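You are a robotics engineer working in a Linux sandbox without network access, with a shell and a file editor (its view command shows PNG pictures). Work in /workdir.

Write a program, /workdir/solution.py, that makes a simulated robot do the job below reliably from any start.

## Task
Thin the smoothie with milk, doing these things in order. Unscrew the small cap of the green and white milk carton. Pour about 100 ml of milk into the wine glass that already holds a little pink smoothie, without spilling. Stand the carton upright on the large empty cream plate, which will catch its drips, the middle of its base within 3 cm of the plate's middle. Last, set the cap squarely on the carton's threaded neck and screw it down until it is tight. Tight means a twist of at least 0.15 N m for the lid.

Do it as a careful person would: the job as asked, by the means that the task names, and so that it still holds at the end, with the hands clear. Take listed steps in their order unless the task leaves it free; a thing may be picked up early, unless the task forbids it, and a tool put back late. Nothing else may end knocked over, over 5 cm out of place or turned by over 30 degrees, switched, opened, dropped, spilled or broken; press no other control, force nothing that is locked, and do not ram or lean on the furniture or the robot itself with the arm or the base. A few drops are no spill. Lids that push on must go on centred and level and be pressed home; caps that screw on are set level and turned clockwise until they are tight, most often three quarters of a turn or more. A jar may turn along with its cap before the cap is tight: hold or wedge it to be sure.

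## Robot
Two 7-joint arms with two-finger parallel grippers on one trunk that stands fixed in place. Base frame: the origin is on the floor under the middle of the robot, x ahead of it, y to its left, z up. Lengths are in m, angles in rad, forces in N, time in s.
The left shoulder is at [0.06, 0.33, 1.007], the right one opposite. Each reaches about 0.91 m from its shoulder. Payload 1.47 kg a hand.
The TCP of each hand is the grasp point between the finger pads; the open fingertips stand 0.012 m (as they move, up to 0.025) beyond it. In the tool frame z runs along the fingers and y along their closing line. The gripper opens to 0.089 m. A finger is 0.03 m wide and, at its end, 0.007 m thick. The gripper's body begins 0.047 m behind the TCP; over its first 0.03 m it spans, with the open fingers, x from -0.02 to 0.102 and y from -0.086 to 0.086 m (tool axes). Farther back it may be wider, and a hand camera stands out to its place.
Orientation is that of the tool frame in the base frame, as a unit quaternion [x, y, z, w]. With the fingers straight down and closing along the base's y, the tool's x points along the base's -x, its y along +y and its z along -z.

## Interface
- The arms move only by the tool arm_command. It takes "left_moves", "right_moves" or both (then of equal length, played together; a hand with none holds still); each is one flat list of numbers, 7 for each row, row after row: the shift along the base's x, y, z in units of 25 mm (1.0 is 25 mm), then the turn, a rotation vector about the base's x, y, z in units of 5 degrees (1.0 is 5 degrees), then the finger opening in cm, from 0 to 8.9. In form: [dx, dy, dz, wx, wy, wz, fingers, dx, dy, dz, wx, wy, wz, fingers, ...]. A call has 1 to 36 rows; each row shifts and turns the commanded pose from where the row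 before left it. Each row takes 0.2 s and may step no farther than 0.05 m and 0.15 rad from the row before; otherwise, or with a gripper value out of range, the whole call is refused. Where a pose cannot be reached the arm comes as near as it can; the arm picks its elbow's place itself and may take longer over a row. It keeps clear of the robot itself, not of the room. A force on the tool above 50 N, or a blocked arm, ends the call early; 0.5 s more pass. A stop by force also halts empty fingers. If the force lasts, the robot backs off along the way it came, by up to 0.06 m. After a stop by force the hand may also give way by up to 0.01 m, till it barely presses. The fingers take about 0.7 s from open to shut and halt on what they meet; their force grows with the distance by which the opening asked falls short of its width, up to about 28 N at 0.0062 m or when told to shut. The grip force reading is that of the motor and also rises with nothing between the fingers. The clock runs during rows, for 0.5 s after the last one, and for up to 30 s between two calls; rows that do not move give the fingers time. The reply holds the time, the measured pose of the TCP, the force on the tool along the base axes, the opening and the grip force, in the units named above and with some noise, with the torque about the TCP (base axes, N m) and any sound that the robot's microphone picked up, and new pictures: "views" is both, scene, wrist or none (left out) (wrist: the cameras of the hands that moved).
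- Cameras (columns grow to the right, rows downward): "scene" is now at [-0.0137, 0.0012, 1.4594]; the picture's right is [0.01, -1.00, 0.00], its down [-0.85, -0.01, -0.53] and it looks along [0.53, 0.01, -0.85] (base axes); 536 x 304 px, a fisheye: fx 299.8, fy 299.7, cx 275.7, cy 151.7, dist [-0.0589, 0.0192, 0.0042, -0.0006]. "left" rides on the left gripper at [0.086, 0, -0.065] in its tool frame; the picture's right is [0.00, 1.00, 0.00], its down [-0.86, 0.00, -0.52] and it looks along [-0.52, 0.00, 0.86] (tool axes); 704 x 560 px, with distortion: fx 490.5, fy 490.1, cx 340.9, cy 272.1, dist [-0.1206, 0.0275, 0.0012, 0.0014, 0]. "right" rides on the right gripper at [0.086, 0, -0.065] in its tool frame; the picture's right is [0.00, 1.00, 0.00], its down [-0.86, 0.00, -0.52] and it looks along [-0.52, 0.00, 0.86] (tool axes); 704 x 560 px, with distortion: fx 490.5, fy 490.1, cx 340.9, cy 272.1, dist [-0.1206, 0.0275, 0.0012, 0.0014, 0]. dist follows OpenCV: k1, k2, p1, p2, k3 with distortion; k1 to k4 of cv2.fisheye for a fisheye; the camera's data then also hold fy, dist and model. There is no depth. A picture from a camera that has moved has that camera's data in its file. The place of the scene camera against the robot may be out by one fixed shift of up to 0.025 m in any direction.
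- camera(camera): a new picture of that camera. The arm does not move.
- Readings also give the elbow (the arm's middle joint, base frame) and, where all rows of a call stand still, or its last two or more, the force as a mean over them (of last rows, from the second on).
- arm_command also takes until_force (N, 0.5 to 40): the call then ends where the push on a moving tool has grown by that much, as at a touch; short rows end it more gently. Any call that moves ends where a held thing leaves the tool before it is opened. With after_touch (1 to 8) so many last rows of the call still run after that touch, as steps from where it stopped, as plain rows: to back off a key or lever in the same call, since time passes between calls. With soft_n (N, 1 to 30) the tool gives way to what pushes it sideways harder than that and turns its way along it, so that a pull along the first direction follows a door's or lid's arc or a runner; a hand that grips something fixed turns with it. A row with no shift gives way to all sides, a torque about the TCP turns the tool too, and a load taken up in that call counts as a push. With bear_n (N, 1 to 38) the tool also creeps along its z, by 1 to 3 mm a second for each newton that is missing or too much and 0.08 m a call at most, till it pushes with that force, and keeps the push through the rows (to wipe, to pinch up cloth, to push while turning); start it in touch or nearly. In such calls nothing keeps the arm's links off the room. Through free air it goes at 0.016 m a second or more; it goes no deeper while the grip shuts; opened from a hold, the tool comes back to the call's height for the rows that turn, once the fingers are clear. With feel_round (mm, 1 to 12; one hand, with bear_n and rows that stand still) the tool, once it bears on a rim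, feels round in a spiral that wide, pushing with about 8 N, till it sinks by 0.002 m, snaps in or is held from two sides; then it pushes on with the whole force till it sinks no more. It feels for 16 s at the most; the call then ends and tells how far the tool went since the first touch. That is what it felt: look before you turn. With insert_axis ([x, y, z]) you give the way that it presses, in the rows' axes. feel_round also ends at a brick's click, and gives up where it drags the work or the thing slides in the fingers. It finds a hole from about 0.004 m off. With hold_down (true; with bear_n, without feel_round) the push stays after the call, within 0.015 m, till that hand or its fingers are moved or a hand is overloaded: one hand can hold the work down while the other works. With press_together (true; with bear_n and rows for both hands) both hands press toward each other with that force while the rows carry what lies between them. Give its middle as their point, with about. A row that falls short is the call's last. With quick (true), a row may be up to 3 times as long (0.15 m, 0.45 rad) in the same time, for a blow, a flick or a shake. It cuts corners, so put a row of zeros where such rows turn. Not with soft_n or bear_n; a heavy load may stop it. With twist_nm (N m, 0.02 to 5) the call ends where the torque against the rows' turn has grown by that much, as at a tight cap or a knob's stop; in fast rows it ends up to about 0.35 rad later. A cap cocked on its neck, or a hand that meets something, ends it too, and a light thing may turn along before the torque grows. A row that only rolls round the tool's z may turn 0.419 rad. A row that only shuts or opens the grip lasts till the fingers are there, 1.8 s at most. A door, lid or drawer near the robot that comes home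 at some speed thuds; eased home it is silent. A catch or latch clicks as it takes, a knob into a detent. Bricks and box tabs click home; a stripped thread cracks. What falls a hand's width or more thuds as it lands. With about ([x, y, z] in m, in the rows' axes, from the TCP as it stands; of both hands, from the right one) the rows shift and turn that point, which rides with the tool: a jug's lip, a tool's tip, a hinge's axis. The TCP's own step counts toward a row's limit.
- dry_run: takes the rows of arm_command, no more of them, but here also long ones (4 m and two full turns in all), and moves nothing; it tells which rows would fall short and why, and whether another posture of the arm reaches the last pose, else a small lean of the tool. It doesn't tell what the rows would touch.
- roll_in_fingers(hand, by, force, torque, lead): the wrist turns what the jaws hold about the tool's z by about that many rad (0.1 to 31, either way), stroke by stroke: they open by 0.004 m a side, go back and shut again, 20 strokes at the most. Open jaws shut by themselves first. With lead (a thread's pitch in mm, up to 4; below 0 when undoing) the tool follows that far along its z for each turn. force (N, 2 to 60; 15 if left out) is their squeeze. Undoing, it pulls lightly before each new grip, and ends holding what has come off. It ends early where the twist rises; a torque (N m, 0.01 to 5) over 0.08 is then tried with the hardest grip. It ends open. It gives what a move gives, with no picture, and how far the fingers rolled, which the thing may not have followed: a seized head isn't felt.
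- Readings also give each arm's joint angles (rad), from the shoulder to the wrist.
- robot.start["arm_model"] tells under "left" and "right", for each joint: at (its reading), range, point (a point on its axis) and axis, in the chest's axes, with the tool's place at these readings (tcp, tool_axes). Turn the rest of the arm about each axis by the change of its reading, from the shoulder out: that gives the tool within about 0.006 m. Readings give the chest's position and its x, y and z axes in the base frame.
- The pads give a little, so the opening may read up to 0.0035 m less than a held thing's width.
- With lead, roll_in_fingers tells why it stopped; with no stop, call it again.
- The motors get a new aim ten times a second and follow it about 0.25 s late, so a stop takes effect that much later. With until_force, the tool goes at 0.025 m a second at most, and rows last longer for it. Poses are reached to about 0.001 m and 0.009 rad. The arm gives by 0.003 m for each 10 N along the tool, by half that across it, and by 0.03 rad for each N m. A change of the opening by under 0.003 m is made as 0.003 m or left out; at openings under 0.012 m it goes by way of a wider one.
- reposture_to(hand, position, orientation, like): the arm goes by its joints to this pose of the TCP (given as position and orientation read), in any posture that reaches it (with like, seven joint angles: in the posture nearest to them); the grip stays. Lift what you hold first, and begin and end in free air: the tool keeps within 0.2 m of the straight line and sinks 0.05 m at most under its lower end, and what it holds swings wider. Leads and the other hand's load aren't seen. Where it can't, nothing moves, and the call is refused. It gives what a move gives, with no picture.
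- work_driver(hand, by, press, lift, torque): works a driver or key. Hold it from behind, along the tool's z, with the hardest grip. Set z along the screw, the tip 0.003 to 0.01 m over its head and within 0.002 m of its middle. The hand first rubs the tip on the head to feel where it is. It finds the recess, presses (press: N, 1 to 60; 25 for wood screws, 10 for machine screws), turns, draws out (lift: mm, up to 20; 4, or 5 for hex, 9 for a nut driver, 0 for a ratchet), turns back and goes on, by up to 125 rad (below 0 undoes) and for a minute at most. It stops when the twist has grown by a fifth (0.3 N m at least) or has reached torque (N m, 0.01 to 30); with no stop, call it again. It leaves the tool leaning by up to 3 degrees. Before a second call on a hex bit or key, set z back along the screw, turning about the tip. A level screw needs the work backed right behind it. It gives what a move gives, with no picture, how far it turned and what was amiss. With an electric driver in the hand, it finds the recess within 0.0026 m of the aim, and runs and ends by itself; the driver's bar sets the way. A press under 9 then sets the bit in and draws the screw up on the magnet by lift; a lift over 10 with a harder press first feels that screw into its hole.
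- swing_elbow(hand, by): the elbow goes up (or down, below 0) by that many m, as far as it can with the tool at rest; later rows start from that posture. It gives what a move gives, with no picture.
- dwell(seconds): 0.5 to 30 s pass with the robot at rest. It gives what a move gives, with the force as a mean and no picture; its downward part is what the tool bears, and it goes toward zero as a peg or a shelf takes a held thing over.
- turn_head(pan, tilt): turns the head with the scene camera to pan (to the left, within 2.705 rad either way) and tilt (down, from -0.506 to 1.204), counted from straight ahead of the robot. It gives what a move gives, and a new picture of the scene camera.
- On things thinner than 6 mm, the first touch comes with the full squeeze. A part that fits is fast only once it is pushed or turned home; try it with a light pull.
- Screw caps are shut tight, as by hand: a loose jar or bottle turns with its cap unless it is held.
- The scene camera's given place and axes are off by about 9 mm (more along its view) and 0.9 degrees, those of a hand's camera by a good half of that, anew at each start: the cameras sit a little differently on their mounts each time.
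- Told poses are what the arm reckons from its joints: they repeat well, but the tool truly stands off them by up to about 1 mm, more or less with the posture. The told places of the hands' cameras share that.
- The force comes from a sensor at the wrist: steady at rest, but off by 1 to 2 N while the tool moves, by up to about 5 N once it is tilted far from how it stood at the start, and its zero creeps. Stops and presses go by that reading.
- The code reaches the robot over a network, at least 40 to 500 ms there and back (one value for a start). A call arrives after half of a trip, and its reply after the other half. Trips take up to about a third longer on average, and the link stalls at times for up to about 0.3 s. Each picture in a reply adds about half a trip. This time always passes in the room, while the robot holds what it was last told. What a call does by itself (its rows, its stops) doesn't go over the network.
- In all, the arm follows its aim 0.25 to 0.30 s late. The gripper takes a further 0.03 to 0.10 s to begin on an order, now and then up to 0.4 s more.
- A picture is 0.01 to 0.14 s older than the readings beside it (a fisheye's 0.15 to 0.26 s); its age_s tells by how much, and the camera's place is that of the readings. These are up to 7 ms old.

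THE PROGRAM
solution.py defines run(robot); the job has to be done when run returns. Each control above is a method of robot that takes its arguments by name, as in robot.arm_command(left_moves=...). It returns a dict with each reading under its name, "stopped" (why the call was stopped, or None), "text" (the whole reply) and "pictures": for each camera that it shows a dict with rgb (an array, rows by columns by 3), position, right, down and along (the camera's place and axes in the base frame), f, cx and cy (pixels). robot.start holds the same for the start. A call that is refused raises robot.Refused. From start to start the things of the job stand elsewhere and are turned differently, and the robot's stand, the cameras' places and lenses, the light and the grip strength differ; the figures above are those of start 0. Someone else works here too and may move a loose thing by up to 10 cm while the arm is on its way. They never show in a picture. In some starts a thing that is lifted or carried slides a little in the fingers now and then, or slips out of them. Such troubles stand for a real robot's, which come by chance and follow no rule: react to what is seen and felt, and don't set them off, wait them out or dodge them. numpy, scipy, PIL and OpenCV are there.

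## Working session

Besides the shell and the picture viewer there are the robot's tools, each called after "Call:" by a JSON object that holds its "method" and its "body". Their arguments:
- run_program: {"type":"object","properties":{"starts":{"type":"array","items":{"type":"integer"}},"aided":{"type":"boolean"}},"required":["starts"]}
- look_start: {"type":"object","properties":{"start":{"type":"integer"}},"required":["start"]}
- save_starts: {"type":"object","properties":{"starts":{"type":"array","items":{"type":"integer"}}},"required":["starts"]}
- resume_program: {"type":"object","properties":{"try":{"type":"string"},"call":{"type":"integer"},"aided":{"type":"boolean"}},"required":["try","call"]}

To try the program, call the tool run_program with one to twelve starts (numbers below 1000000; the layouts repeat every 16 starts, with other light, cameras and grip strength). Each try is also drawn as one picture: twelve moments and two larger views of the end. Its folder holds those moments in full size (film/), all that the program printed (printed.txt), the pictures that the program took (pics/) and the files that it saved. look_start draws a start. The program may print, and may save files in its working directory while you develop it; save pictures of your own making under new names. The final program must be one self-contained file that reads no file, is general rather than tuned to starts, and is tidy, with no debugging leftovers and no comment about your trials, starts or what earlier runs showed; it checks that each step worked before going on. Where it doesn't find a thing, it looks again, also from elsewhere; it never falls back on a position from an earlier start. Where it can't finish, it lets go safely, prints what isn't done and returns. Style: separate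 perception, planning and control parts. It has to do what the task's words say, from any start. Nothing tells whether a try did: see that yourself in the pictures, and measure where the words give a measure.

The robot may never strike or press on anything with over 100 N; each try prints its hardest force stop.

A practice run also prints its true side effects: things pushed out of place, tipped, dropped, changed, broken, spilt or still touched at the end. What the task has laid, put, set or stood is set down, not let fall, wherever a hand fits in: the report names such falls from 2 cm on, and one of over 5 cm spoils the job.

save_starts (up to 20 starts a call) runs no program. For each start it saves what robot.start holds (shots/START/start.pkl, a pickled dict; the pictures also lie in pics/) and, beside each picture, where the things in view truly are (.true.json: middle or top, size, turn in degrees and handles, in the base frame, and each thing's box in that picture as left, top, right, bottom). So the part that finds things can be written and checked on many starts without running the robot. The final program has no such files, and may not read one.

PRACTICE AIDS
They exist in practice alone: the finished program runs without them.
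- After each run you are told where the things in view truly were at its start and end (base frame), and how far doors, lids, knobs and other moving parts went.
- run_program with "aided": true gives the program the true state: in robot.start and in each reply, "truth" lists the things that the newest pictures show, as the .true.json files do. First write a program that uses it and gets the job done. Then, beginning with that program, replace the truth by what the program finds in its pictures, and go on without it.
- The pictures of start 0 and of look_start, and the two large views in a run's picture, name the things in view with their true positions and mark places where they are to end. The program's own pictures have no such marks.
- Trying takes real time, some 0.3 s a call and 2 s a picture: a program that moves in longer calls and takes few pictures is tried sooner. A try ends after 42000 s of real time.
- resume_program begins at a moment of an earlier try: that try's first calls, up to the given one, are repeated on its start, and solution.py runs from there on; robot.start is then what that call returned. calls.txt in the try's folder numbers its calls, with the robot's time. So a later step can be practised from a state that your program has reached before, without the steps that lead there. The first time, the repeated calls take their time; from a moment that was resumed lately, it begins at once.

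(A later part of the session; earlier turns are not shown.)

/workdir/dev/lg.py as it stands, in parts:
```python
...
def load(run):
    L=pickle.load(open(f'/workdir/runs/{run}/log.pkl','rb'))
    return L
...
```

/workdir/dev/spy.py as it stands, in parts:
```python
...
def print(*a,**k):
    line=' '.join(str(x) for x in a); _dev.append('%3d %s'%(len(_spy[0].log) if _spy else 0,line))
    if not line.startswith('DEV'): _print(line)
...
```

Call:
{"method": "run_program", "body": {"starts": [100,101,102,103,104,105,106,107,108,109,110,111]}}

```text
start 100: the program ran to its end; ended at 278 s after 140 calls; force stops 0; side effects: none; picture: runs/018_start100/film.png
truly, at the start (base frame, m): long life milk carton middle [0.585, -0.069, 0.861], turned 151.0 degrees; wine glass middle [0.71, -0.006, 0.86], turned -135.0 degrees; side plate middle [0.528, 0.343, 0.77], turned 88.0 degrees; lid middle [0.585, -0.069, 0.961], turned 151.0 degrees
truly, at the end (base frame, m): long life milk carton middle [0.531, 0.341, 0.868], turned -161.0 degrees; wine glass middle [0.71, -0.006, 0.86], turned -135.0 degrees; side plate middle [0.528, 0.343, 0.77], turned 88.0 degrees; lid middle [0.531, 0.341, 0.967], turned -80.0 degrees; sponge middle [0.705, 0.325, 0.776]; paper straw middle [0.795, 0.385, 0.868], turned 145.0 degrees; paper straw middle [0.802, 0.391, 0.868], turned 134.0 degrees; paper straw middle [0.822, 0.336, 0.868], turned -84.0 degrees; paper straw middle [0.835, 0.339, 0.868], turned -50.0 degrees; paper straw middle [0.842, 0.346, 0.868], turned -37.0 degrees; paper straw middle [0.842, 0.387, 0.868], turned 48.0 degrees; paper straw middle [0.847, 0.353, 0.868], turned -26.0 degrees; glass of straws middle [0.819, 0.366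, 0.835], turned -90.0 degrees; paper straw middle [0.85, 0.362, 0.868], turned -14.0 degrees; paper straw middle [0.848, 0.376, 0.868], turned 15.0 degrees
Done: about 99 ml poured, the carton stands on the plate, and its cap is tight.

start 101: the program ran to its end; ended at 275 s after 135 calls; force stops 0; side effects: none; picture: runs/018_start101/film.png
truly, at the start (base frame, m): long life milk carton middle [0.433, -0.31, 0.861], turned 81.0 degrees; wine glass middle [0.771, -0.079, 0.86], turned -161.0 degrees; side plate middle [0.499, 0.056, 0.77], turned -49.0 degrees; lid middle [0.433, -0.31, 0.961], turned 81.0 degrees
truly, at the end (base frame, m): long life milk carton middle [0.498, 0.055, 0.868], turned -174.0 degrees; wine glass middle [0.771, -0.079, 0.86], turned -161.0 degrees; side plate middle [0.499, 0.056, 0.77], turned -49.0 degrees; lid middle [0.498, 0.055, 0.967], turned -113.0 degrees; sponge middle [0.605, 0.275, 0.776]; paper straw middle [0.722, 0.286, 0.868], turned -84.0 degrees; paper straw middle [0.735, 0.29, 0.868], turned -50.0 degrees; paper straw middle [0.695, 0.335, 0.868], turned 145.0 degrees; paper straw middle [0.742, 0.296, 0.868], turned -37.0 degrees; paper straw middle [0.702, 0.341, 0.868], turned 134.0 degrees; paper straw middle [0.747, 0.303, 0.868], turned -26.0 degrees; shot glass of chia seeds middle [0.678, -0.208, 0.798], turned -90.0 degrees; paper straw middle [0.75, 0.312, 0.868], turned -14.0 degrees; glass of straws middle [0.719, 0.316, 0.835], turned -90.0 degrees; paper straw middle [0.748, 0.326, 0.868], turned 15.0 degrees; shot glass of sesame seeds middle [0.741, -0.163, 0.798], turned -90.0 degrees
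Done: about 106 ml poured, the carton stands on the plate, and its cap is tight.

start 102: the program ran to its end; ended at 304 s after 129 calls; force stops 0; side effects: none; picture: runs/018_start102/film.png
truly, at the start (base frame, m): long life milk carton middle [0.603, -0.206, 0.861], turned 178.0 degrees; wine glass middle [0.793, 0.138, 0.86], turned 0.0 degrees; side plate middle [0.52, 0.177, 0.77], turned 116.0 degrees; lid middle [0.603, -0.206, 0.961], turned 178.0 degrees
truly, at the end (base frame, m): long life milk carton middle [0.52, 0.177, 0.868], turned -168.0 degrees; wine glass middle [0.793, 0.138, 0.86], turned 0.0 degrees; side plate middle [0.52, 0.177, 0.77], turned 116.0 degrees; lid middle [0.52, 0.177, 0.967], turned -91.0 degrees; sponge middle [0.705, 0.275, 0.776]; paper straw middle [0.795, 0.335, 0.868], turned 145.0 degrees; paper straw middle [0.822, 0.286, 0.868], turned -84.0 degrees; paper straw middle [0.802, 0.341, 0.868], turned 134.0 degrees; paper straw middle [0.835, 0.289, 0.868], turned -50.0 degrees; paper straw middle [0.842, 0.296, 0.868], turned -37.0 degrees; paper straw middle [0.847, 0.303, 0.868], turned -26.0 degrees; glass of straws middle [0.819, 0.316, 0.835], turned -90.0 degrees; paper straw middle [0.85, 0.312, 0.868], turned -14.0 degrees; paper straw middle [0.842, 0.337, 0.868], turned 48.0 degrees; paper straw middle [0.848, 0.326, 0.868], turned 15.0 degrees
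Done: about 99 ml poured, the carton stands on the plate, and its cap is tight.

start 103: the program ran to its end; ended at 317 s after 138 calls; force stops 0; side effects: none; picture: runs/018_start103/film.png
truly, at the start (base frame, m): long life milk carton middle [0.481, -0.241, 0.861], turned -74.0 degrees; wine glass middle [0.811, 0.104, 0.86], turned -124.0 degrees; side plate middle [0.508, 0.267, 0.77], turned 166.0 degrees; lid middle [0.481, -0.241, 0.961], turned -74.0 degrees
truly, at the end (base frame, m): long life milk carton middle [0.514, 0.269, 0.868], turned 17.0 degrees; wine glass middle [0.811, 0.104, 0.86], turned -124.0 degrees; side plate middle [0.508, 0.267, 0.77], turned 166.0 degrees; lid middle [0.514, 0.269, 0.967], turned 100.0 degrees; sponge middle [0.705, 0.375, 0.776]; paper straw middle [0.795, 0.435, 0.868], turned 145.0 degrees; paper straw middle [0.822, 0.386, 0.868], turned -84.0 degrees; paper straw middle [0.802, 0.441, 0.868], turned 134.0 degrees; paper straw middle [0.835, 0.39, 0.868], turned -50.0 degrees; paper straw middle [0.842, 0.396, 0.868], turned -37.0 degrees; paper straw middle [0.847, 0.404, 0.868], turned -26.0 degrees
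The cap slid in the fingers; it is gripped anew.
Done: about 100 ml poured, the carton stands on the plate, and its cap is tight.

start 104: the program ran to its end; ended at 273 s after 134 calls; force stops 0; side effects: none; picture: runs/018_start104/film.png
truly, at the start (base frame, m): long life milk carton middle [0.411, -0.163, 0.861], turned 128.0 degrees; wine glass middle [0.77, 0.199, 0.86], turned -86.0 degrees; side plate middle [0.481, 0.088, 0.77], turned 90.0 degrees; lid middle [0.411, -0.163, 0.961], turned 128.0 degrees
truly, at the end (base frame, m): long life milk carton middle [0.48, 0.089, 0.868], turned -171.0 degrees; wine glass middle [0.77, 0.199, 0.86], turned -86.0 degrees; side plate middle [0.481, 0.088, 0.77], turned 90.0 degrees; lid middle [0.48, 0.089, 0.967], turned -111.0 degrees; sponge middle [0.655, 0.325, 0.776]
Done: about 100 ml poured, the carton stands on the plate, and its cap is tight.

start 105: the program ran to its end; ended at 276 s after 138 calls; force stops 0; side effects: none; picture: runs/018_start105/film.png
truly, at the start (base frame, m): long life milk carton middle [0.45, -0.225, 0.861], turned 50.0 degrees; wine glass middle [0.656, 0.091, 0.86], turned -152.0 degrees; side plate middle [0.472, 0.24, 0.77], turned -98.0 degrees; lid middle [0.45, -0.225, 0.961], turned 50.0 degrees
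truly, at the end (base frame, m): long life milk carton middle [0.473, 0.241, 0.868], turned 19.0 degrees; wine glass middle [0.656, 0.091, 0.86], turned -152.0 degrees; side plate middle [0.472, 0.24, 0.77], turned -98.0 degrees; lid middle [0.473, 0.241, 0.967], turned 94.0 degrees; sponge middle [0.655, 0.325, 0.776]; paper straw middle [0.745, 0.385, 0.868], turned 145.0 degrees; paper straw middle [0.772, 0.336, 0.868], turned -84.0 degrees; paper straw middle [0.752, 0.391, 0.868], turned 134.0 degrees; paper straw middle [0.785, 0.34, 0.868], turned -50.0 degrees; paper straw middle [0.792, 0.346, 0.868], turned -37.0 degrees; paper straw middle [0.797, 0.353, 0.868], turned -26.0 degrees; glass of straws middle [0.769, 0.366, 0.835], turned -90.0 degrees; paper straw middle [0.8, 0.362, 0.868], turned -14.0 degrees; paper straw middle [0.792, 0.387, 0.868], turned 48.0 degrees; paper straw middle [0.798, 0.376, 0.868], turned 15.0 degrees
Done: about 97 ml poured, the carton stands on the plate, and its cap is tight.

start 106: the program ran to its end; ended at 273 s after 141 calls; force stops 0; side effects: none; picture: runs/018_start106/film.png
truly, at the start (base frame, m): long life milk carton middle [0.551, -0.115, 0.861], turned 148.0 degrees; wine glass middle [0.762, 0.178, 0.86], turned -61.0 degrees; side plate middle [0.428, 0.224, 0.77], turned -168.0 degrees; lid middle [0.551, -0.115, 0.961], turned 148.0 degrees
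truly, at the end (base frame, m): long life milk carton middle [0.428, 0.224, 0.868], turned -159.0 degrees; wine glass middle [0.762, 0.178, 0.86], turned -61.0 degrees; side plate middle [0.428, 0.224, 0.77], turned -168.0 degrees; lid middle [0.428, 0.224, 0.967], turned -98.0 degrees; sponge middle [0.605, 0.325, 0.776]; paper straw middle [0.695, 0.385, 0.868], turned 145.0 degrees; paper straw middle [0.722, 0.336, 0.868], turned -84.0 degrees; paper straw middle [0.702, 0.391, 0.868], turned 134.0 degrees; paper straw middle [0.735, 0.34, 0.868], turned -50.0 degrees; paper straw middle [0.742, 0.346, 0.868], turned -37.0 degrees; paper straw middle [0.747, 0.354, 0.868], turned -26.0 degrees; glass of straws middle [0.719, 0.366, 0.835], turned -90.0 degrees; paper straw middle [0.75, 0.362, 0.868], turned -14.0 degrees; paper straw middle [0.742, 0.387, 0.868], turned 48.0 degrees; paper straw middle [0.748, 0.376, 0.868], turned 15.0 degrees
Done: about 102 ml poured, the carton stands on the plate, and its cap is tight.

start 107: the program ran to its end; ended at 277 s after 136 calls; force stops 0; side effects: none; picture: runs/018_start107/film.png
truly, at the start (base frame, m): long life milk carton middle [0.526, 0.074, 0.861], turned -56.0 degrees; wine glass middle [0.648, 0.056, 0.86], turned -8.0 degrees; side plate middle [0.488, 0.257, 0.77], turned -100.0 degrees; lid middle [0.526, 0.074, 0.961], turned -56.0 degrees
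truly, at the end (base frame, m): long life milk carton middle [0.487, 0.257, 0.868], turned 18.0 degrees; wine glass middle [0.648, 0.056, 0.86], turned -8.0 degrees; side plate middle [0.488, 0.257, 0.77], turned -100.0 degrees; lid middle [0.487, 0.257, 0.967], turned 87.0 degrees; sponge middle [0.655, 0.325, 0.776]; paper straw middle [0.745, 0.385, 0.868], turned 145.0 degrees; paper straw middle [0.772, 0.336, 0.868], turned -84.0 degrees; paper straw middle [0.752, 0.391, 0.868], turned 134.0 degrees; paper straw middle [0.785, 0.34, 0.868], turned -50.0 degrees; paper straw middle [0.792, 0.346, 0.868], turned -37.0 degrees; paper straw middle [0.797, 0.353, 0.868], turned -26.0 degrees; glass of straws middle [0.769, 0.366, 0.835], turned -90.0 degrees; paper straw middle [0.8, 0.362, 0.868], turned -14.0 degrees; paper straw middle [0.792, 0.387, 0.868], turned 48.0 degrees; paper straw middle [0.798, 0.376, 0.868], turned 15.0 degrees
Done: about 99 ml poured, the carton stands on the plate, and its cap is tight.

start 108: the program ran to its end; ended at 310 s after 130 calls; force stops 0; side effects: none; picture: runs/018_start108/film.png
truly, at the start (base frame, m): long life milk carton middle [0.339, -0.134, 0.861], turned 76.0 degrees; wine glass middle [0.737, 0.078, 0.86], turned 15.0 degrees; side plate middle [0.465, 0.085, 0.77], turned -12.0 degrees; lid middle [0.339, -0.134, 0.961], turned 76.0 degrees
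truly, at the end (base frame, m): long life milk carton middle [0.472, 0.086, 0.868], turned 9.0 degrees; wine glass middle [0.737, 0.078, 0.86], turned 15.0 degrees; side plate middle [0.465, 0.085, 0.77], turned -12.0 degrees; lid middle [0.472, 0.086, 0.967], turned 77.0 degrees; sponge middle [0.605, 0.275, 0.776]; paper straw middle [0.722, 0.286, 0.868], turned -84.0 degrees; paper straw middle [0.695, 0.335, 0.868], turned 145.0 degrees; paper straw middle [0.735, 0.29, 0.868], turned -50.0 degrees; paper straw middle [0.702, 0.341, 0.868], turned 134.0 degrees; paper straw middle [0.742, 0.296, 0.868], turned -37.0 degrees; paper straw middle [0.747, 0.303, 0.868], turned -26.0 degrees; paper straw middle [0.75, 0.312, 0.868], turned -14.0 degrees; glass of straws middle [0.719, 0.316, 0.835], turned -90.0 degrees; paper straw middle [0.748, 0.326, 0.868], turned 15.0 degrees
Done: about 98 ml poured, the carton stands on the plate, and its cap is tight.

start 109: the program ran to its end; ended at 283 s after 133 calls; force stops 0; side effects: none; picture: runs/018_start109/film.png
truly, at the start (base frame, m): long life milk carton middle [0.554, -0.149, 0.861], turned 82.0 degrees; wine glass middle [0.755, -0.072, 0.86], turned -116.0 degrees; side plate middle [0.508, 0.057, 0.77], turned 144.0 degrees; lid middle [0.554, -0.149, 0.961], turned 82.0 degrees
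truly, at the end (base frame, m): long life milk carton middle [0.508, 0.057, 0.868], turned -174.0 degrees; wine glass middle [0.755, -0.072, 0.86], turned -116.0 degrees; side plate middle [0.508, 0.057, 0.77], turned 144.0 degrees; lid middle [0.508, 0.057, 0.967], turned -113.0 degrees; sponge middle [0.655, 0.275, 0.776]; paper straw middle [0.772, 0.286, 0.868], turned -84.0 degrees; paper straw middle [0.745, 0.335, 0.868], turned 145.0 degrees; paper straw middle [0.785, 0.29, 0.868], turned -50.0 degrees; paper straw middle [0.752, 0.341, 0.868], turned 134.0 degrees
Done: about 92 ml poured, the carton stands on the plate, and its cap is tight.

start 110: the program ran to its end; ended at 306 s after 133 calls; force stops 0; side effects: none; picture: runs/018_start110/film.png
truly, at the start (base frame, m): long life milk carton middle [0.447, -0.312, 0.861], turned -163.0 degrees; wine glass middle [0.77, 0.1, 0.86], turned -23.0 degrees; side plate middle [0.515, 0.014, 0.77], turned -67.0 degrees; lid middle [0.447, -0.312, 0.961], turned -163.0 degrees
truly, at the end (base frame, m): long life milk carton middle [0.516, 0.013, 0.868], turned -179.0 degrees; wine glass middle [0.77, 0.1, 0.86], turned -23.0 degrees; side plate middle [0.515, 0.014, 0.77], turned -67.0 degrees; lid middle [0.516, 0.013, 0.967], turned -108.0 degrees; sponge middle [0.655, 0.275, 0.776]; shot glass of chia seeds middle [0.728, -0.208, 0.798], turned -90.0 degrees; paper straw middle [0.772, 0.286, 0.868], turned -84.0 degrees; wine glass middle [0.675, -0.345, 0.86], turned -90.0 degrees
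Done: about 105 ml poured, the carton stands on the plate, and its cap is tight.

start 111: the program ran to its end; ended at 316 s after 131 calls; force stops 0; side effects: none; picture: runs/018_start111/film.png
truly, at the start (base frame, m): long life milk carton middle [0.568, -0.404, 0.861], turned 84.0 degrees; wine glass middle [0.784, 0.063, 0.86], turned 169.0 degrees; side plate middle [0.487, 0.013, 0.77], turned 114.0 degrees; lid middle [0.568, -0.404, 0.961], turned 84.0 degrees
truly, at the end (base frame, m): long life milk carton middle [0.491, 0.014, 0.868], turned -177.0 degrees; wine glass middle [0.784, 0.063, 0.86], turned 169.0 degrees; side plate middle [0.487, 0.013, 0.77], turned 114.0 degrees; lid middle [0.491, 0.014, 0.967], turned -111.0 degrees; sponge middle [0.655, 0.275, 0.776]
truly, parts that move: blender speed dial turns from 0 (shut) to 90 (open) degrees: 0 at the start, 0 to 0 on the way, 0 at the end
Done: about 104 ml poured, the carton stands on the plate, and its cap is tight.
```

```bash
cd /workdir/dev; python3 dv.py 018 | cut -c1-300; python3 - <<'E'
from lg import *
import glob,os
for d in sorted(glob.glob('/workdir/runs/018_start*')):
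    L=load(os.path.basename(d))
    g=[e['reply']['left_grasp_force'] for e in L if e['tag'].endswith('unscrew/lift_left_hand')][0]
    R=[e for e in L if e['call']=='roll_in_fingers' and 'screw_on' in e['tag']]
    print(d[-3:],g,[ (e['reply'].get('stopped') or '')[:70] for e in R], [v for e in L for k,v in e['reply'].items() if k=='heard' and v not in ('nothing',None,'')])
print(R[-1]['text'][-300:])
E
```

```text
100 top+1 milk292 z-0.4/-1.5 poured99 down4 @120:hold(-2, 0, 0) tch(-0.5) seat(-0.8,1.0,-0.7) lift2.7
101 top+0 milk322 z-0.1/0.0 poured106 down6 tch(-1.5) seat(-0.2,-0.0,-1.6) lift2.5
102 top+5 milk312 z-0.1/0.1 @55:hold(-4, 0, 1) poured99 @102:hold(-8, -1, 1) down7 @107:hold(2, 0, 1) tch(1.0) seat(-1.6,-3.5,-2.5) lift2.8
103 top+1 milk332 z-0.3/-0.3 @54:hold(-4, -2, 0) poured100 @102:hold(-9, -2, 1) down12 @110:hold(1, 9, 2) @112:hold(0, 2, 1) tch(-9.0) @122:The cap slid in the fingers; it is gripped anew. seat(0.7,0.3,0.2) lift2.7
104 top+0 milk361 z-0.4/-0.4 poured100 down6 tch(-0.1) seat(0.5,0.0,-0.3) lift2.9
105 top+2 milk381 z0.1/-0.8 @55:hold(-4, -1, 1) @59:hold(-8, -2, 2) poured97 @103:hold(-16, -3, 3) down4 @114:hold(1, 6, 3) @116:hold(1, 4, 2) @118:hold(0, 3, 0) tch(-5.8) seat(-1.2,0.8,-5.9) lift3.7
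106 top+0 milk371 z-0.1/0.3 poured102 down6 tch(-1.8) seat(0.3,1.5,-1.9) lift3.3
107 top+1 milk342 z-0.2/-1.3 poured99 down5 tch(-0.1) seat(-0.5,1.3,-0.4) lift3.4
108 top+0 milk342 z-0.1/-1.2 @55:hold(-6, -1, 1) @57:hold(-12, -2, 2) poured98 @97:hold(-15, -3, 3) @100:hold(-60, 0, 0)LOST down-35 @106:hold(1, 12, 2) @108:hold(0, 3, 1) @110:hold(-2, 2, 0) tch(4.2) seat(-2.7,0.3,-0.0) lift3.0
109 top+0 milk322 z-0.6/-1.6 poured92 down5 tch(0.0) seat(0.1,0.5,-0.1) lift3.0
110 top+1 milk381 z-0.3/-0.3 poured105 @97:hold(6, -5, -2) down6 @111:hold(1, 1, 1) tch(-0.9) seat(-0.8,0.1,-1.1) lift2.9
111 top+0 milk361 z0.3/0.3 poured104 @94:hold(-7, -1, 1) down11 @108:hold(1, 4, 1) tch(-5.0) seat(-0.3,-0.3,-5.1) lift3.0
100 25.6 ['', 'the twist at the wrist rose to the torque asked for'] []
101 28.5 ['', 'the twist at the wrist rose to the torque asked for'] []
102 26.7 ['', 'the twist at the wrist rose to the torque asked for'] []
103 28.1 ['', 'the twist at the wrist rose to the torque asked for'] []
104 27.8 ['', 'the twist at the wrist rose to the torque asked for'] []
105 27.5 ['', 'the twist at the wrist rose to the torque asked for'] []
106 28.0 ['', 'the twist at the wrist rose to the torque asked for'] []
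107 27.5 ['', 'the twist at the wrist rose to the torque asked for'] []
108 28.0 ['', 'the twist at the wrist rose to the torque asked for'] []
109 25.1 ['', 'the twist at the wrist rose to the torque asked for'] []
110 26.4 ['', 'the twist at the wrist rose to the torque asked for'] []
111 27.4 ['', 'the twist at the wrist rose to the torque asked for'] []
0.963, 2.435, -2.527, 1.901, 2.545]
right_elbow: [0.297, -0.2728, 1.178]
chest position: [-0.0001, 0.0, 1.0072]
chest axes: [[1.0, 0.0, 0.0], [0.0, 1.0, 0.0], [0.0, 0.0, 1.0]]
head pan, tilt: [-0.38, 0.874]
fingers rolled: 3.002
strokes: 4
stopped: the twist at the wrist rose to the torque asked for
```

```bash
cd /workdir && cat build.sh && wc -l src/*.py && ./build.sh final && wc -l solution.py && grep -n "DEV" solution.py | head; awk 'length>120' solution.py | head; python3 -m pyflakes solution.py 2>&1 | head -30
```

```text
#!/bin/bash
# usage: build.sh [final] [extra dev files]
cd /workdir
python3 - "$@" <<'P'
import glob,sys
parts=[open(f).read().strip('\n') for f in sorted(glob.glob('src/*.py'))]
s=parts[0]+'\n\n'+'\n\n\n'.join(parts[1:])+'\n'
if sys.argv[1:2]==['final']: s=''.join(l for l in s.splitlines(True) if "print('DEV" not in l)
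else: s+=open('dev/spy.py').read()+''.join('\n'+open(f).read() for f in sys.argv[1:])
open('solution.py','w').write(s); compile(s,'solution.py','exec')
P
   15 src/00_head.py
   27 src/05_const.py
  113 src/10_geometry.py
  201 src/20_view.py
  268 src/30_things.py
  214 src/40_plan.py
  162 src/50_control.py
  616 src/60_job.py
 1616 total
1613 solution.py
python3.13: No module named pyflakes
```

```bash
cd /workdir && sed -n 1,420p solution.py
```

```text
"""Thins a smoothie with milk, with two arms.

The right hand stands the carton where both hands can work on it and holds it from the side.
The left hand unscrews the cap and keeps it, and its camera watches the level in the glass
while the right hand pours. The carton goes onto the plate, and the cap is screwed back on.
"""

from collections import namedtuple

import cv2
import numpy as np
from scipy import ndimage
from scipy.optimize import least_squares
from scipy.spatial.transform import Rotation

# Sizes are in metres, angles in radians, forces in newtons, volumes in millilitres.
DEGREE = np.pi / 180
WANTED = 100.0

# The robot.
ROW_TIME = 0.2
OPEN = 0.089
CAMERA_PLACE = np.array([0.086, 0.0, -0.065])       # in the tool frame
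CAMERA_SLANT = 31.2 * DEGREE                        # between its view and the fingers
CAMERA_NEAR = 0.027                                 # it cannot see what is much nearer
MOUNT_SPREAD = np.array([0.004] * 3 + [0.008] * 3)  # how far it may sit off its told place

# The table: its colour, and its height as a first guess; the true one is felt later.
WOOD = np.array([168.0, 127.0, 67.0])
TABLE_GUESS = 0.76

# The carton. Its place is the middle of the white flange round its neck.
CARTON_LENGTH, CARTON_WIDTH, CARTON_HEIGHT, TOP_WIDTH = 0.090, 0.061, 0.1925, 0.057
FLANGE_RADIUS, BORE_RADIUS, NECK_HEIGHT = 0.016, 0.009, 0.0102
CAP_RADIUS, CAP_HEIGHT, CAP_CLEARANCE, THREAD_PITCH = 0.0135, 0.011, 0.003, 0.003
EMPTY_WEIGHT, MILK_WEIGHT = 0.35, 0.0101            # of the carton, and of a millilitre

# The plate and the wine glass; heights count from the table.
PLATE_RADIUS, PLATE_RIM, PLATE_FLOOR = 0.100, 0.020, 0.0065
GLASS_RIM, POOL_GUESS = 0.199, 0.115
BOWL_HEIGHTS = [0.095, 0.102, 0.109, 0.116, 0.122, 0.129, 0.137, 0.146, 0.160, 0.199]
BOWL_RADII = [0.012, 0.022, 0.0285, 0.0325, 0.0348, 0.0367, 0.0379, 0.0382, 0.0375, 0.031]


# ---------------------------------------------------------------------------
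# Geometry
# ---------------------------------------------------------------------------

UP = np.array([0.0, 0.0, 1.0])


def unit(v):
    return np.asarray(v, float) / np.linalg.norm(v)


def wrap(angle, period=2 * np.pi):
    return (angle + period / 2) % period - period / 2


def turn(rotvec):
    return cv2.Rodrigues(np.asarray(rotvec, float))[0]


def rotvec_of(R):
    return Rotation.from_matrix(R).as_rotvec()


def level_dir(heading):
    return np.array([np.cos(heading), np.sin(heading), 0.0])


def heading_of(v):
    return np.arctan2(v[1], v[0])


def at_height(p, z):
    return np.array([p[0], p[1], z], float)


def level_distance(a, b):
    return float(np.hypot(a[0] - b[0], a[1] - b[1]))


def tool_down(heading):
    """Fingers straight down, the camera's side of the hand toward the heading."""
    x = level_dir(heading)
    return np.column_stack([x, np.cross(-UP, x), -UP])


def tool_level(heading, tilt=0.0):
    """Fingers level along the heading, camera on top, then rolled to the left by tilt."""
    z = level_dir(heading)
    return turn(-tilt * z) @ np.column_stack([UP, np.cross(z, UP), z])


def ring(radius, n=48):
    a = np.arange(n) * 2 * np.pi / n
    return radius * np.column_stack([np.cos(a), np.sin(a), np.zeros(n)])


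def lattice(xs, ys, zs):
    return np.stack(np.meshgrid(xs, ys, zs, indexing="ij"), -1).reshape(-1, 3).astype(float)


class Kinematics:
    """One arm's chain of joints, from the model that the robot gives."""

    def __init__(self, model, chest, chest_axes):
        A = np.array(chest_axes).T
        self.rest = np.array(model["at"])
        self.low, self.high = np.array(model["range"]).T
        self.points = np.array(model["point"]) @ A.T + chest
        self.axes = np.array([unit(A @ a) for a in model["axis"]])
        self.tcp = A @ model["tcp"] + chest
        self.tool = Rotation.from_matrix(A @ np.array(model["tool_axes"]).T).as_matrix()
        self.shoulder = self.points[0]

    def azimuth(self, p):
        return heading_of(p - self.shoulder)

    def forward(self, q):
        """TCP, tool axes, and a point and the axis of each joint."""
        R, t = np.eye(3), np.zeros(3)
        points, axes = np.empty((7, 3)), np.empty((7, 3))
        for i in range(7):
            points[i], axes[i] = R @ self.points[i] + t, R @ self.axes[i]
            R = R @ turn(self.axes[i] * (q[i] - self.rest[i]))
            t = points[i] - R @ self.points[i]
        return R @ self.tcp + t, R @ self.tool, points, axes

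    def margin(self, q):
        """How far the nearest joint is from an end of its range."""
        return float(min((q - self.low).min(), (self.high - q).min()))

    def solve(self, p, R, seed, steps=60):
        """Joint angles for a pose, near the seed and away from the joints' ends; or None."""
        q = np.clip(seed, self.low, self.high)
        for i in range(steps):
            tcp, tool, points, axes = self.forward(q)
            error = np.r_[p - tcp, 0.25 * rotvec_of(R @ tool.T)]
            J = np.vstack([np.cross(axes, tcp - points).T, 0.25 * axes.T])
            inverse = J.T @ np.linalg.inv(J @ J.T + 1e-4 * np.eye(6))
            step = inverse @ error
            if i < steps - 12:
                away = np.maximum(self.low + 0.6 - q, 0) - np.maximum(q - self.high + 0.6, 0)
                wish = 0.5 * away + 0.05 * (seed - q)
                step += wish - inverse @ (J @ wish)
            size = np.abs(step).max()
            if size < 1e-3:
                break
            q = np.clip(q + step * min(1.0, 0.3 / size), self.low, self.high)
        return q if np.linalg.norm(error) < 1.5e-3 else None


def finger_reach(gap):
    """How far the fingertips stand beyond the TCP at this opening."""
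    return np.sqrt(0.055 ** 2 - (gap / 2 - 0.009) ** 2) - 0.030


# ---------------------------------------------------------------------------
# Perception: pictures and outlines
# ---------------------------------------------------------------------------


class Camera:
    """What has been learnt about a hand's camera: its colour cast and its seat on the mount."""

    def __init__(self):
        self.gains = None
        self.mount_error = np.zeros(6)      # shift and turn, in the camera's own axes

    def balance(self, rgb):
        """Sets the colour gains so that the wooden table top has its usual colour."""
        pixels = rgb[::4, ::4].reshape(-1, 3).astype(float) + 1
        wood = (pixels[:, 0] > 1.1 * pixels[:, 1]) & (pixels[:, 1] > 1.45 * pixels[:, 2])
        self.gains = WOOD / np.median(pixels[wood], axis=0) if wood.mean() > 0.1 else None


class View:
    """A picture from a hand's camera, and the way between its pixels and the base frame."""

    def __init__(self, picture, camera, tool_position, tool_axes, gap):
        if camera.gains is None:
            camera.balance(picture["rgb"])
        gains = np.ones(3) if camera.gains is None else camera.gains
        self.rgb = cv2.GaussianBlur((picture["rgb"] * gains).astype(np.float32), (0, 0), 0.8)
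        self.camera, self.tool_position, self.tool_axes, self.gap = camera, tool_position, tool_axes, gap
        self.told_origin = np.array(picture["position"], float)
        self.told_frame = Rotation.from_matrix(
            np.column_stack([picture["right"], picture["down"], picture["along"]])).as_matrix()
        self.focal = np.array([picture["f"], picture.get("fy", picture["f"])])
        self.centre = np.array([picture["cx"], picture["cy"]])
        self.dist = np.array(picture.get("dist", np.zeros(5)), float)
        self.size = np.array(self.rgb.shape[1::-1])
        self.images = {}

    def pose(self, mount_error=None):
        error = self.camera.mount_error if mount_error is None else mount_error
        return self.told_origin + self.told_frame @ error[:3], self.told_frame @ turn(error[3:])

    @property
    def origin(self):
        return self.pose()[0]

    def project(self, points, mount_error=None):
        origin, frame = self.pose(mount_error)
        p = (np.atleast_2d(points) - origin) @ frame
        x, y = np.clip(p[:, :2] / np.maximum(p[:, 2:], 1e-4), -3, 3).T
        k1, k2, p1, p2, k3 = self.dist
        r2 = x * x + y * y
        radial = 1 + r2 * (k1 + r2 * (k2 + r2 * k3))
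        bent = np.column_stack([x * radial + 2 * p1 * x * y + p2 * (r2 + 2 * x * x),
                                y * radial + p1 * (r2 + 2 * y * y) + 2 * p2 * x * y])
        return bent * self.focal + self.centre

    def on_plane(self, pixels, point, normal=UP):
        """Where the rays of these pixels meet a plane."""
        flat = ((np.atleast_2d(pixels) - self.centre) / self.focal).reshape(-1, 1, 2)
        flat = cv2.undistortPoints(flat, np.eye(3), self.dist)[:, 0]
        origin, frame = self.pose()
        rays = np.column_stack([flat, np.ones(len(flat))]) @ frame.T
        return origin + rays * ((point - origin) @ normal / (rays @ normal))[:, None]

    def image(self, name):
        """A colour measure or a mask of the whole picture."""
        if name not in self.images:
            made = self.unhidden() if name == "unhidden" else COLOURS[name](*cv2.split(self.rgb + 6))
            self.images[name] = made.astype(np.float32)
        return self.images[name]

    def unhidden(self):
        """The pixels that the hand's own fingers, and a cap between them, leave free."""
        free = np.ones(self.rgb.shape[:2], np.uint8)
        inner, tip = self.gap / 2, finger_reach(self.gap)
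        finger = np.vstack([lattice([-0.016, 0.016], [inner - 0.001, inner + 0.009], [tip + 0.003, -0.035]),
                            lattice([-0.016, 0.016], [inner + 0.022], [tip - 0.026, -0.035]),
                            lattice([0.016], [inner + 0.045], [-0.03])])
        parts = [finger, finger * [1, -1, 1]]
        for part in parts if inner > CAP_RADIUS + 0.003 else [np.vstack(parts)]:
            pixels = self.project(self.tool_position + part @ self.tool_axes.T)
            cv2.fillConvexPoly(free, cv2.convexHull(pixels.astype(np.int32)), 0)
        dark = cv2.dilate((self.rgb.max(axis=2) < 60).astype(np.uint8), np.ones((7, 7)))
        beside = cv2.erode(free, np.ones((61, 61))) == 0
        return (free > 0) & ~(beside & (dark > 0) & (self.image("green") == 0))

    def sample(self, name, pixels):
        """The named image at these pixels; 0 outside the picture."""
        values = ndimage.map_coordinates(self.image(name), pixels.reshape(-1, 2).T[::-1], order=1)
        return values.reshape(pixels.shape[:-1])

    def shows(self, name, points):
        """For each point, whether it has the named colour, and whether it is in sight at all."""
        pixels = self.project(points)
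        seen = self.sample("unhidden", pixels) > 0.9
        return self.sample(name, pixels) * seen, seen

    def share(self, name, points):
        """The share of the points in sight that have the named colour."""
        has, seen = self.shows(name, points)
        return has.sum() / max(seen.sum(), 1)


COLOURS = {
    # masks
    "green": lambda r, g, b: (g > 1.2 * r) & (g > 1.08 * b),
    "wood": lambda r, g, b: (r > 1.15 * g) & (r < 1.6 * g) & (g > 1.55 * b),
    "cream": lambda r, g, b: (r < 1.17 * g) & (g < 1.08 * r) & (g < 1.3 * b) & (b < g) & (g > 120),
    "pink": lambda r, g, b: np.clip(np.min([4 * (b / g - 0.85), 4 * (r / g - 1.05), 8 * (b / r - 0.55)], axis=0), 0, 1),
    # measures that drop at the outline of a thing
    "greenness": lambda r, g, b: g - r,
    "paleness": lambda r, g, b: b,
    "pinkness": lambda r, g, b: 300 * np.maximum(b / g, 0.92),
    "blueness": lambda r, g, b: 200 * np.clip(b * b / (r * g), 0.55, 1.1),
}


class Outline:
    """A level curve on a thing, across which a colour measure drops in the outward direction.

    A point counts while the cosine between its outward direction and its way to the camera
    lies within the bounds of side; at other times the thing itself hides or blurs that edge.
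    """

    def __init__(self, points, outward, measure, side=(-1.0, 1.0), least_step=4.0):
        self.points, self.outward, self.measure = points, outward, measure
        self.side, self.least_step = side, least_step

    @classmethod
    def circle(cls, middle, radius, measure, n=48, **options):
        return cls(middle + ring(radius, n), ring(1.0, n), measure, **options)

    def on_side(self, eye):
        toward = (eye - self.points) * [1, 1, 0]
        cosine = np.sum(self.outward * toward, axis=1) / np.linalg.norm(toward, axis=1)
        return (cosine >= self.side[0] - 1e-6) & (cosine <= self.side[1] + 1e-6)

    def across(self, view, mount_error=None):
        """The curve's pixels, and its outward normals in the picture."""
        pixels = view.project(self.points, mount_error)
        along = view.project(self.points + 1e-3 * np.cross(UP, self.outward), mount_error) - pixels
        return pixels, along[:, ::-1] * [-1, 1] / (np.linalg.norm(along, axis=1)[:, None] + 1e-9)

    def match(self, view, width, mount_error=None):
        """Looks for the edge across the curve, width pixels to either side.

        Gives the indices of the points that found one, the edge's pixels, the curve's
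        normals there, and the number of points that were in sight.
        """
        pixels, normals = self.across(view, mount_error)
        offsets = np.arange(-width - 2, width + 3, dtype=float)
        lines = pixels[:, None] + offsets[:, None] * normals[:, None]
        profile = view.sample(self.measure, lines)
        free = view.sample("unhidden", lines) > 0.99
        drop = (profile[:, :-2] - profile[:, 2:]) * (free[:, :-2] & free[:, 2:])
        nearness = np.exp(-0.5 * (offsets[2:-2] / (0.8 * width)) ** 2)
        best = np.argmax(drop[:, 1:-1] * nearness, axis=1) + 1
        before, peak, after = (drop[np.arange(len(best)), best + k] for k in (-1, 0, 1))
        shift = offsets[best + 1] + 0.5 * (before - after) / np.minimum(before - 2 * peak + after, -1e-6)
        in_sight = free[:, width + 2] & self.on_side(view.origin)
        found = np.flatnonzero(in_sight & (peak > self.least_step) & (peak >= np.maximum(before, after)))
        return found, pixels[found] + shift[found, None] * normals[found], normals[found], in_sight.sum()


def fit_outlines(views, model, guess, spread, slack, calibrate=False):
    """Adjusts the numbers of model(numbers) -> outlines till these lie on edges in the views.

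    spread tells how far each number may be from its guess, and slack how far the outlines may
    be from their edges at first. With calibrate, the seat of the views' camera is adjusted too.
    Gives the numbers, the share of each outline that lies on an edge, and the camera's seat.
    """
    n = len(guess)
    x = np.array(guess, float)
    if calibrate:
        x = np.r_[x, views[0].camera.mount_error]
        guess, spread = np.r_[guess, np.zeros(6)], np.r_[spread, MOUNT_SPREAD]

    def seat(x):
        return x[n:] if calibrate else None

    def misses(x):
        outlines = model(x[:n])
        return [np.sum((view.project(outlines[k].points[found], seat(x)) - edges) * normals, axis=1)
                for view, k, _, found, edges, normals, _ in matches]

    def cost(x):
        miss = np.concatenate([m / max(0.7, match[2] / 5) for m, match in zip(misses(x), matches)])
        return np.r_[0.5 * np.sign(miss) * np.sqrt(np.log1p(miss ** 2)), (x - guess) / spread]

    for part in (1.0, 0.6, 0.3, 0.1, 0.0):
        matches = []
        for view in views:
            width = max(3, round(part * slack * view.focal[0] / np.linalg.norm(x[:3] - view.origin)))
            matches += [(view, k, width, *outline.match(view, width, seat(x)))
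                        for k, outline in enumerate(model(x[:n]))]
        x = least_squares(cost, x, x_scale=spread, max_nfev=12).x
    hits, in_sight = np.zeros((2, len(model(x[:n]))))
    for (_, k, *_, count), miss in zip(matches, misses(x)):
        hits[k] += np.sum(np.abs(miss) < 1.8)
        in_sight[k] += count
    return x[:n], hits / np.maximum(in_sight, 16), x[n:]


# ---------------------------------------------------------------------------
# Perception: finding the things
# ---------------------------------------------------------------------------

Carton = namedtuple("Carton", "flange yaw")

CELL = 0.005
GRID_X, GRID_Y = np.arange(0.15, 1.05, CELL), np.arange(-0.65, 0.65, CELL)
STENCIL = lattice(CELL * np.arange(-28, 29), CELL * np.arange(-28, 29), [0]).reshape(57, 57, 3)


def band(inner, outer):
    radius = np.linalg.norm(STENCIL, axis=2)
    return (radius >= inner) & (radius <= outer)


class TopView:
    """One colour of several views, laid out on a level plane."""

    def __init__(self, views, name, z):
        self.cells = lattice(GRID_X, GRID_Y, [z])
        layers = np.array([view.shows(name, self.cells) for view in views], np.float32)
        self.has, self.seen = layers.sum(axis=0).reshape(2, len(GRID_X), len(GRID_Y))

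    def mean(self, stencil, unseen=0.0):
        """The colour's mean under the stencil, set on each cell in turn."""
        has, seen = (cv2.filter2D(layer, -1, stencil.astype(np.float32) / stencil.sum(),
                                  borderType=cv2.BORDER_CONSTANT) for layer in (self.has, self.seen))
        missing = np.maximum(0.5 - seen, 0)
        return (has + missing * unseen) / (seen + missing)

    def peaks(self, score, least):
        """The indices of the few cells where a score is highest, best first."""
        score, tops = score.ravel().copy(), []
        while score.max() > least and len(tops) < 3:
            tops.append(score.argmax())
            score[np.linalg.norm(self.cells - self.cells[tops[-1]], axis=1) < 0.05] = least
        return tops


def first_confirmed(candidates, views, fit):
    """The fits in single views of the first candidate that any view confirms."""
    for candidate in candidates:
        fits = [found for found in (fit([view], candidate) for view in views) if found is not None]
        if fits:
            return fits
    return []


def edge_pair(middle, heading, half, reach, n):
    """The points and the outward directions of two straight edges that lie opposite."""
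    outward = np.repeat([level_dir(heading), -level_dir(heading)], n, axis=0)
    along = np.tile(np.linspace(-reach, reach, n), 2)[:, None] * level_dir(heading + np.pi / 2)
    return middle + half * outward + along, outward


def carton_outlines(numbers):
    """The long and the short edges of the green top, and the flange. A grip narrows the top."""
```

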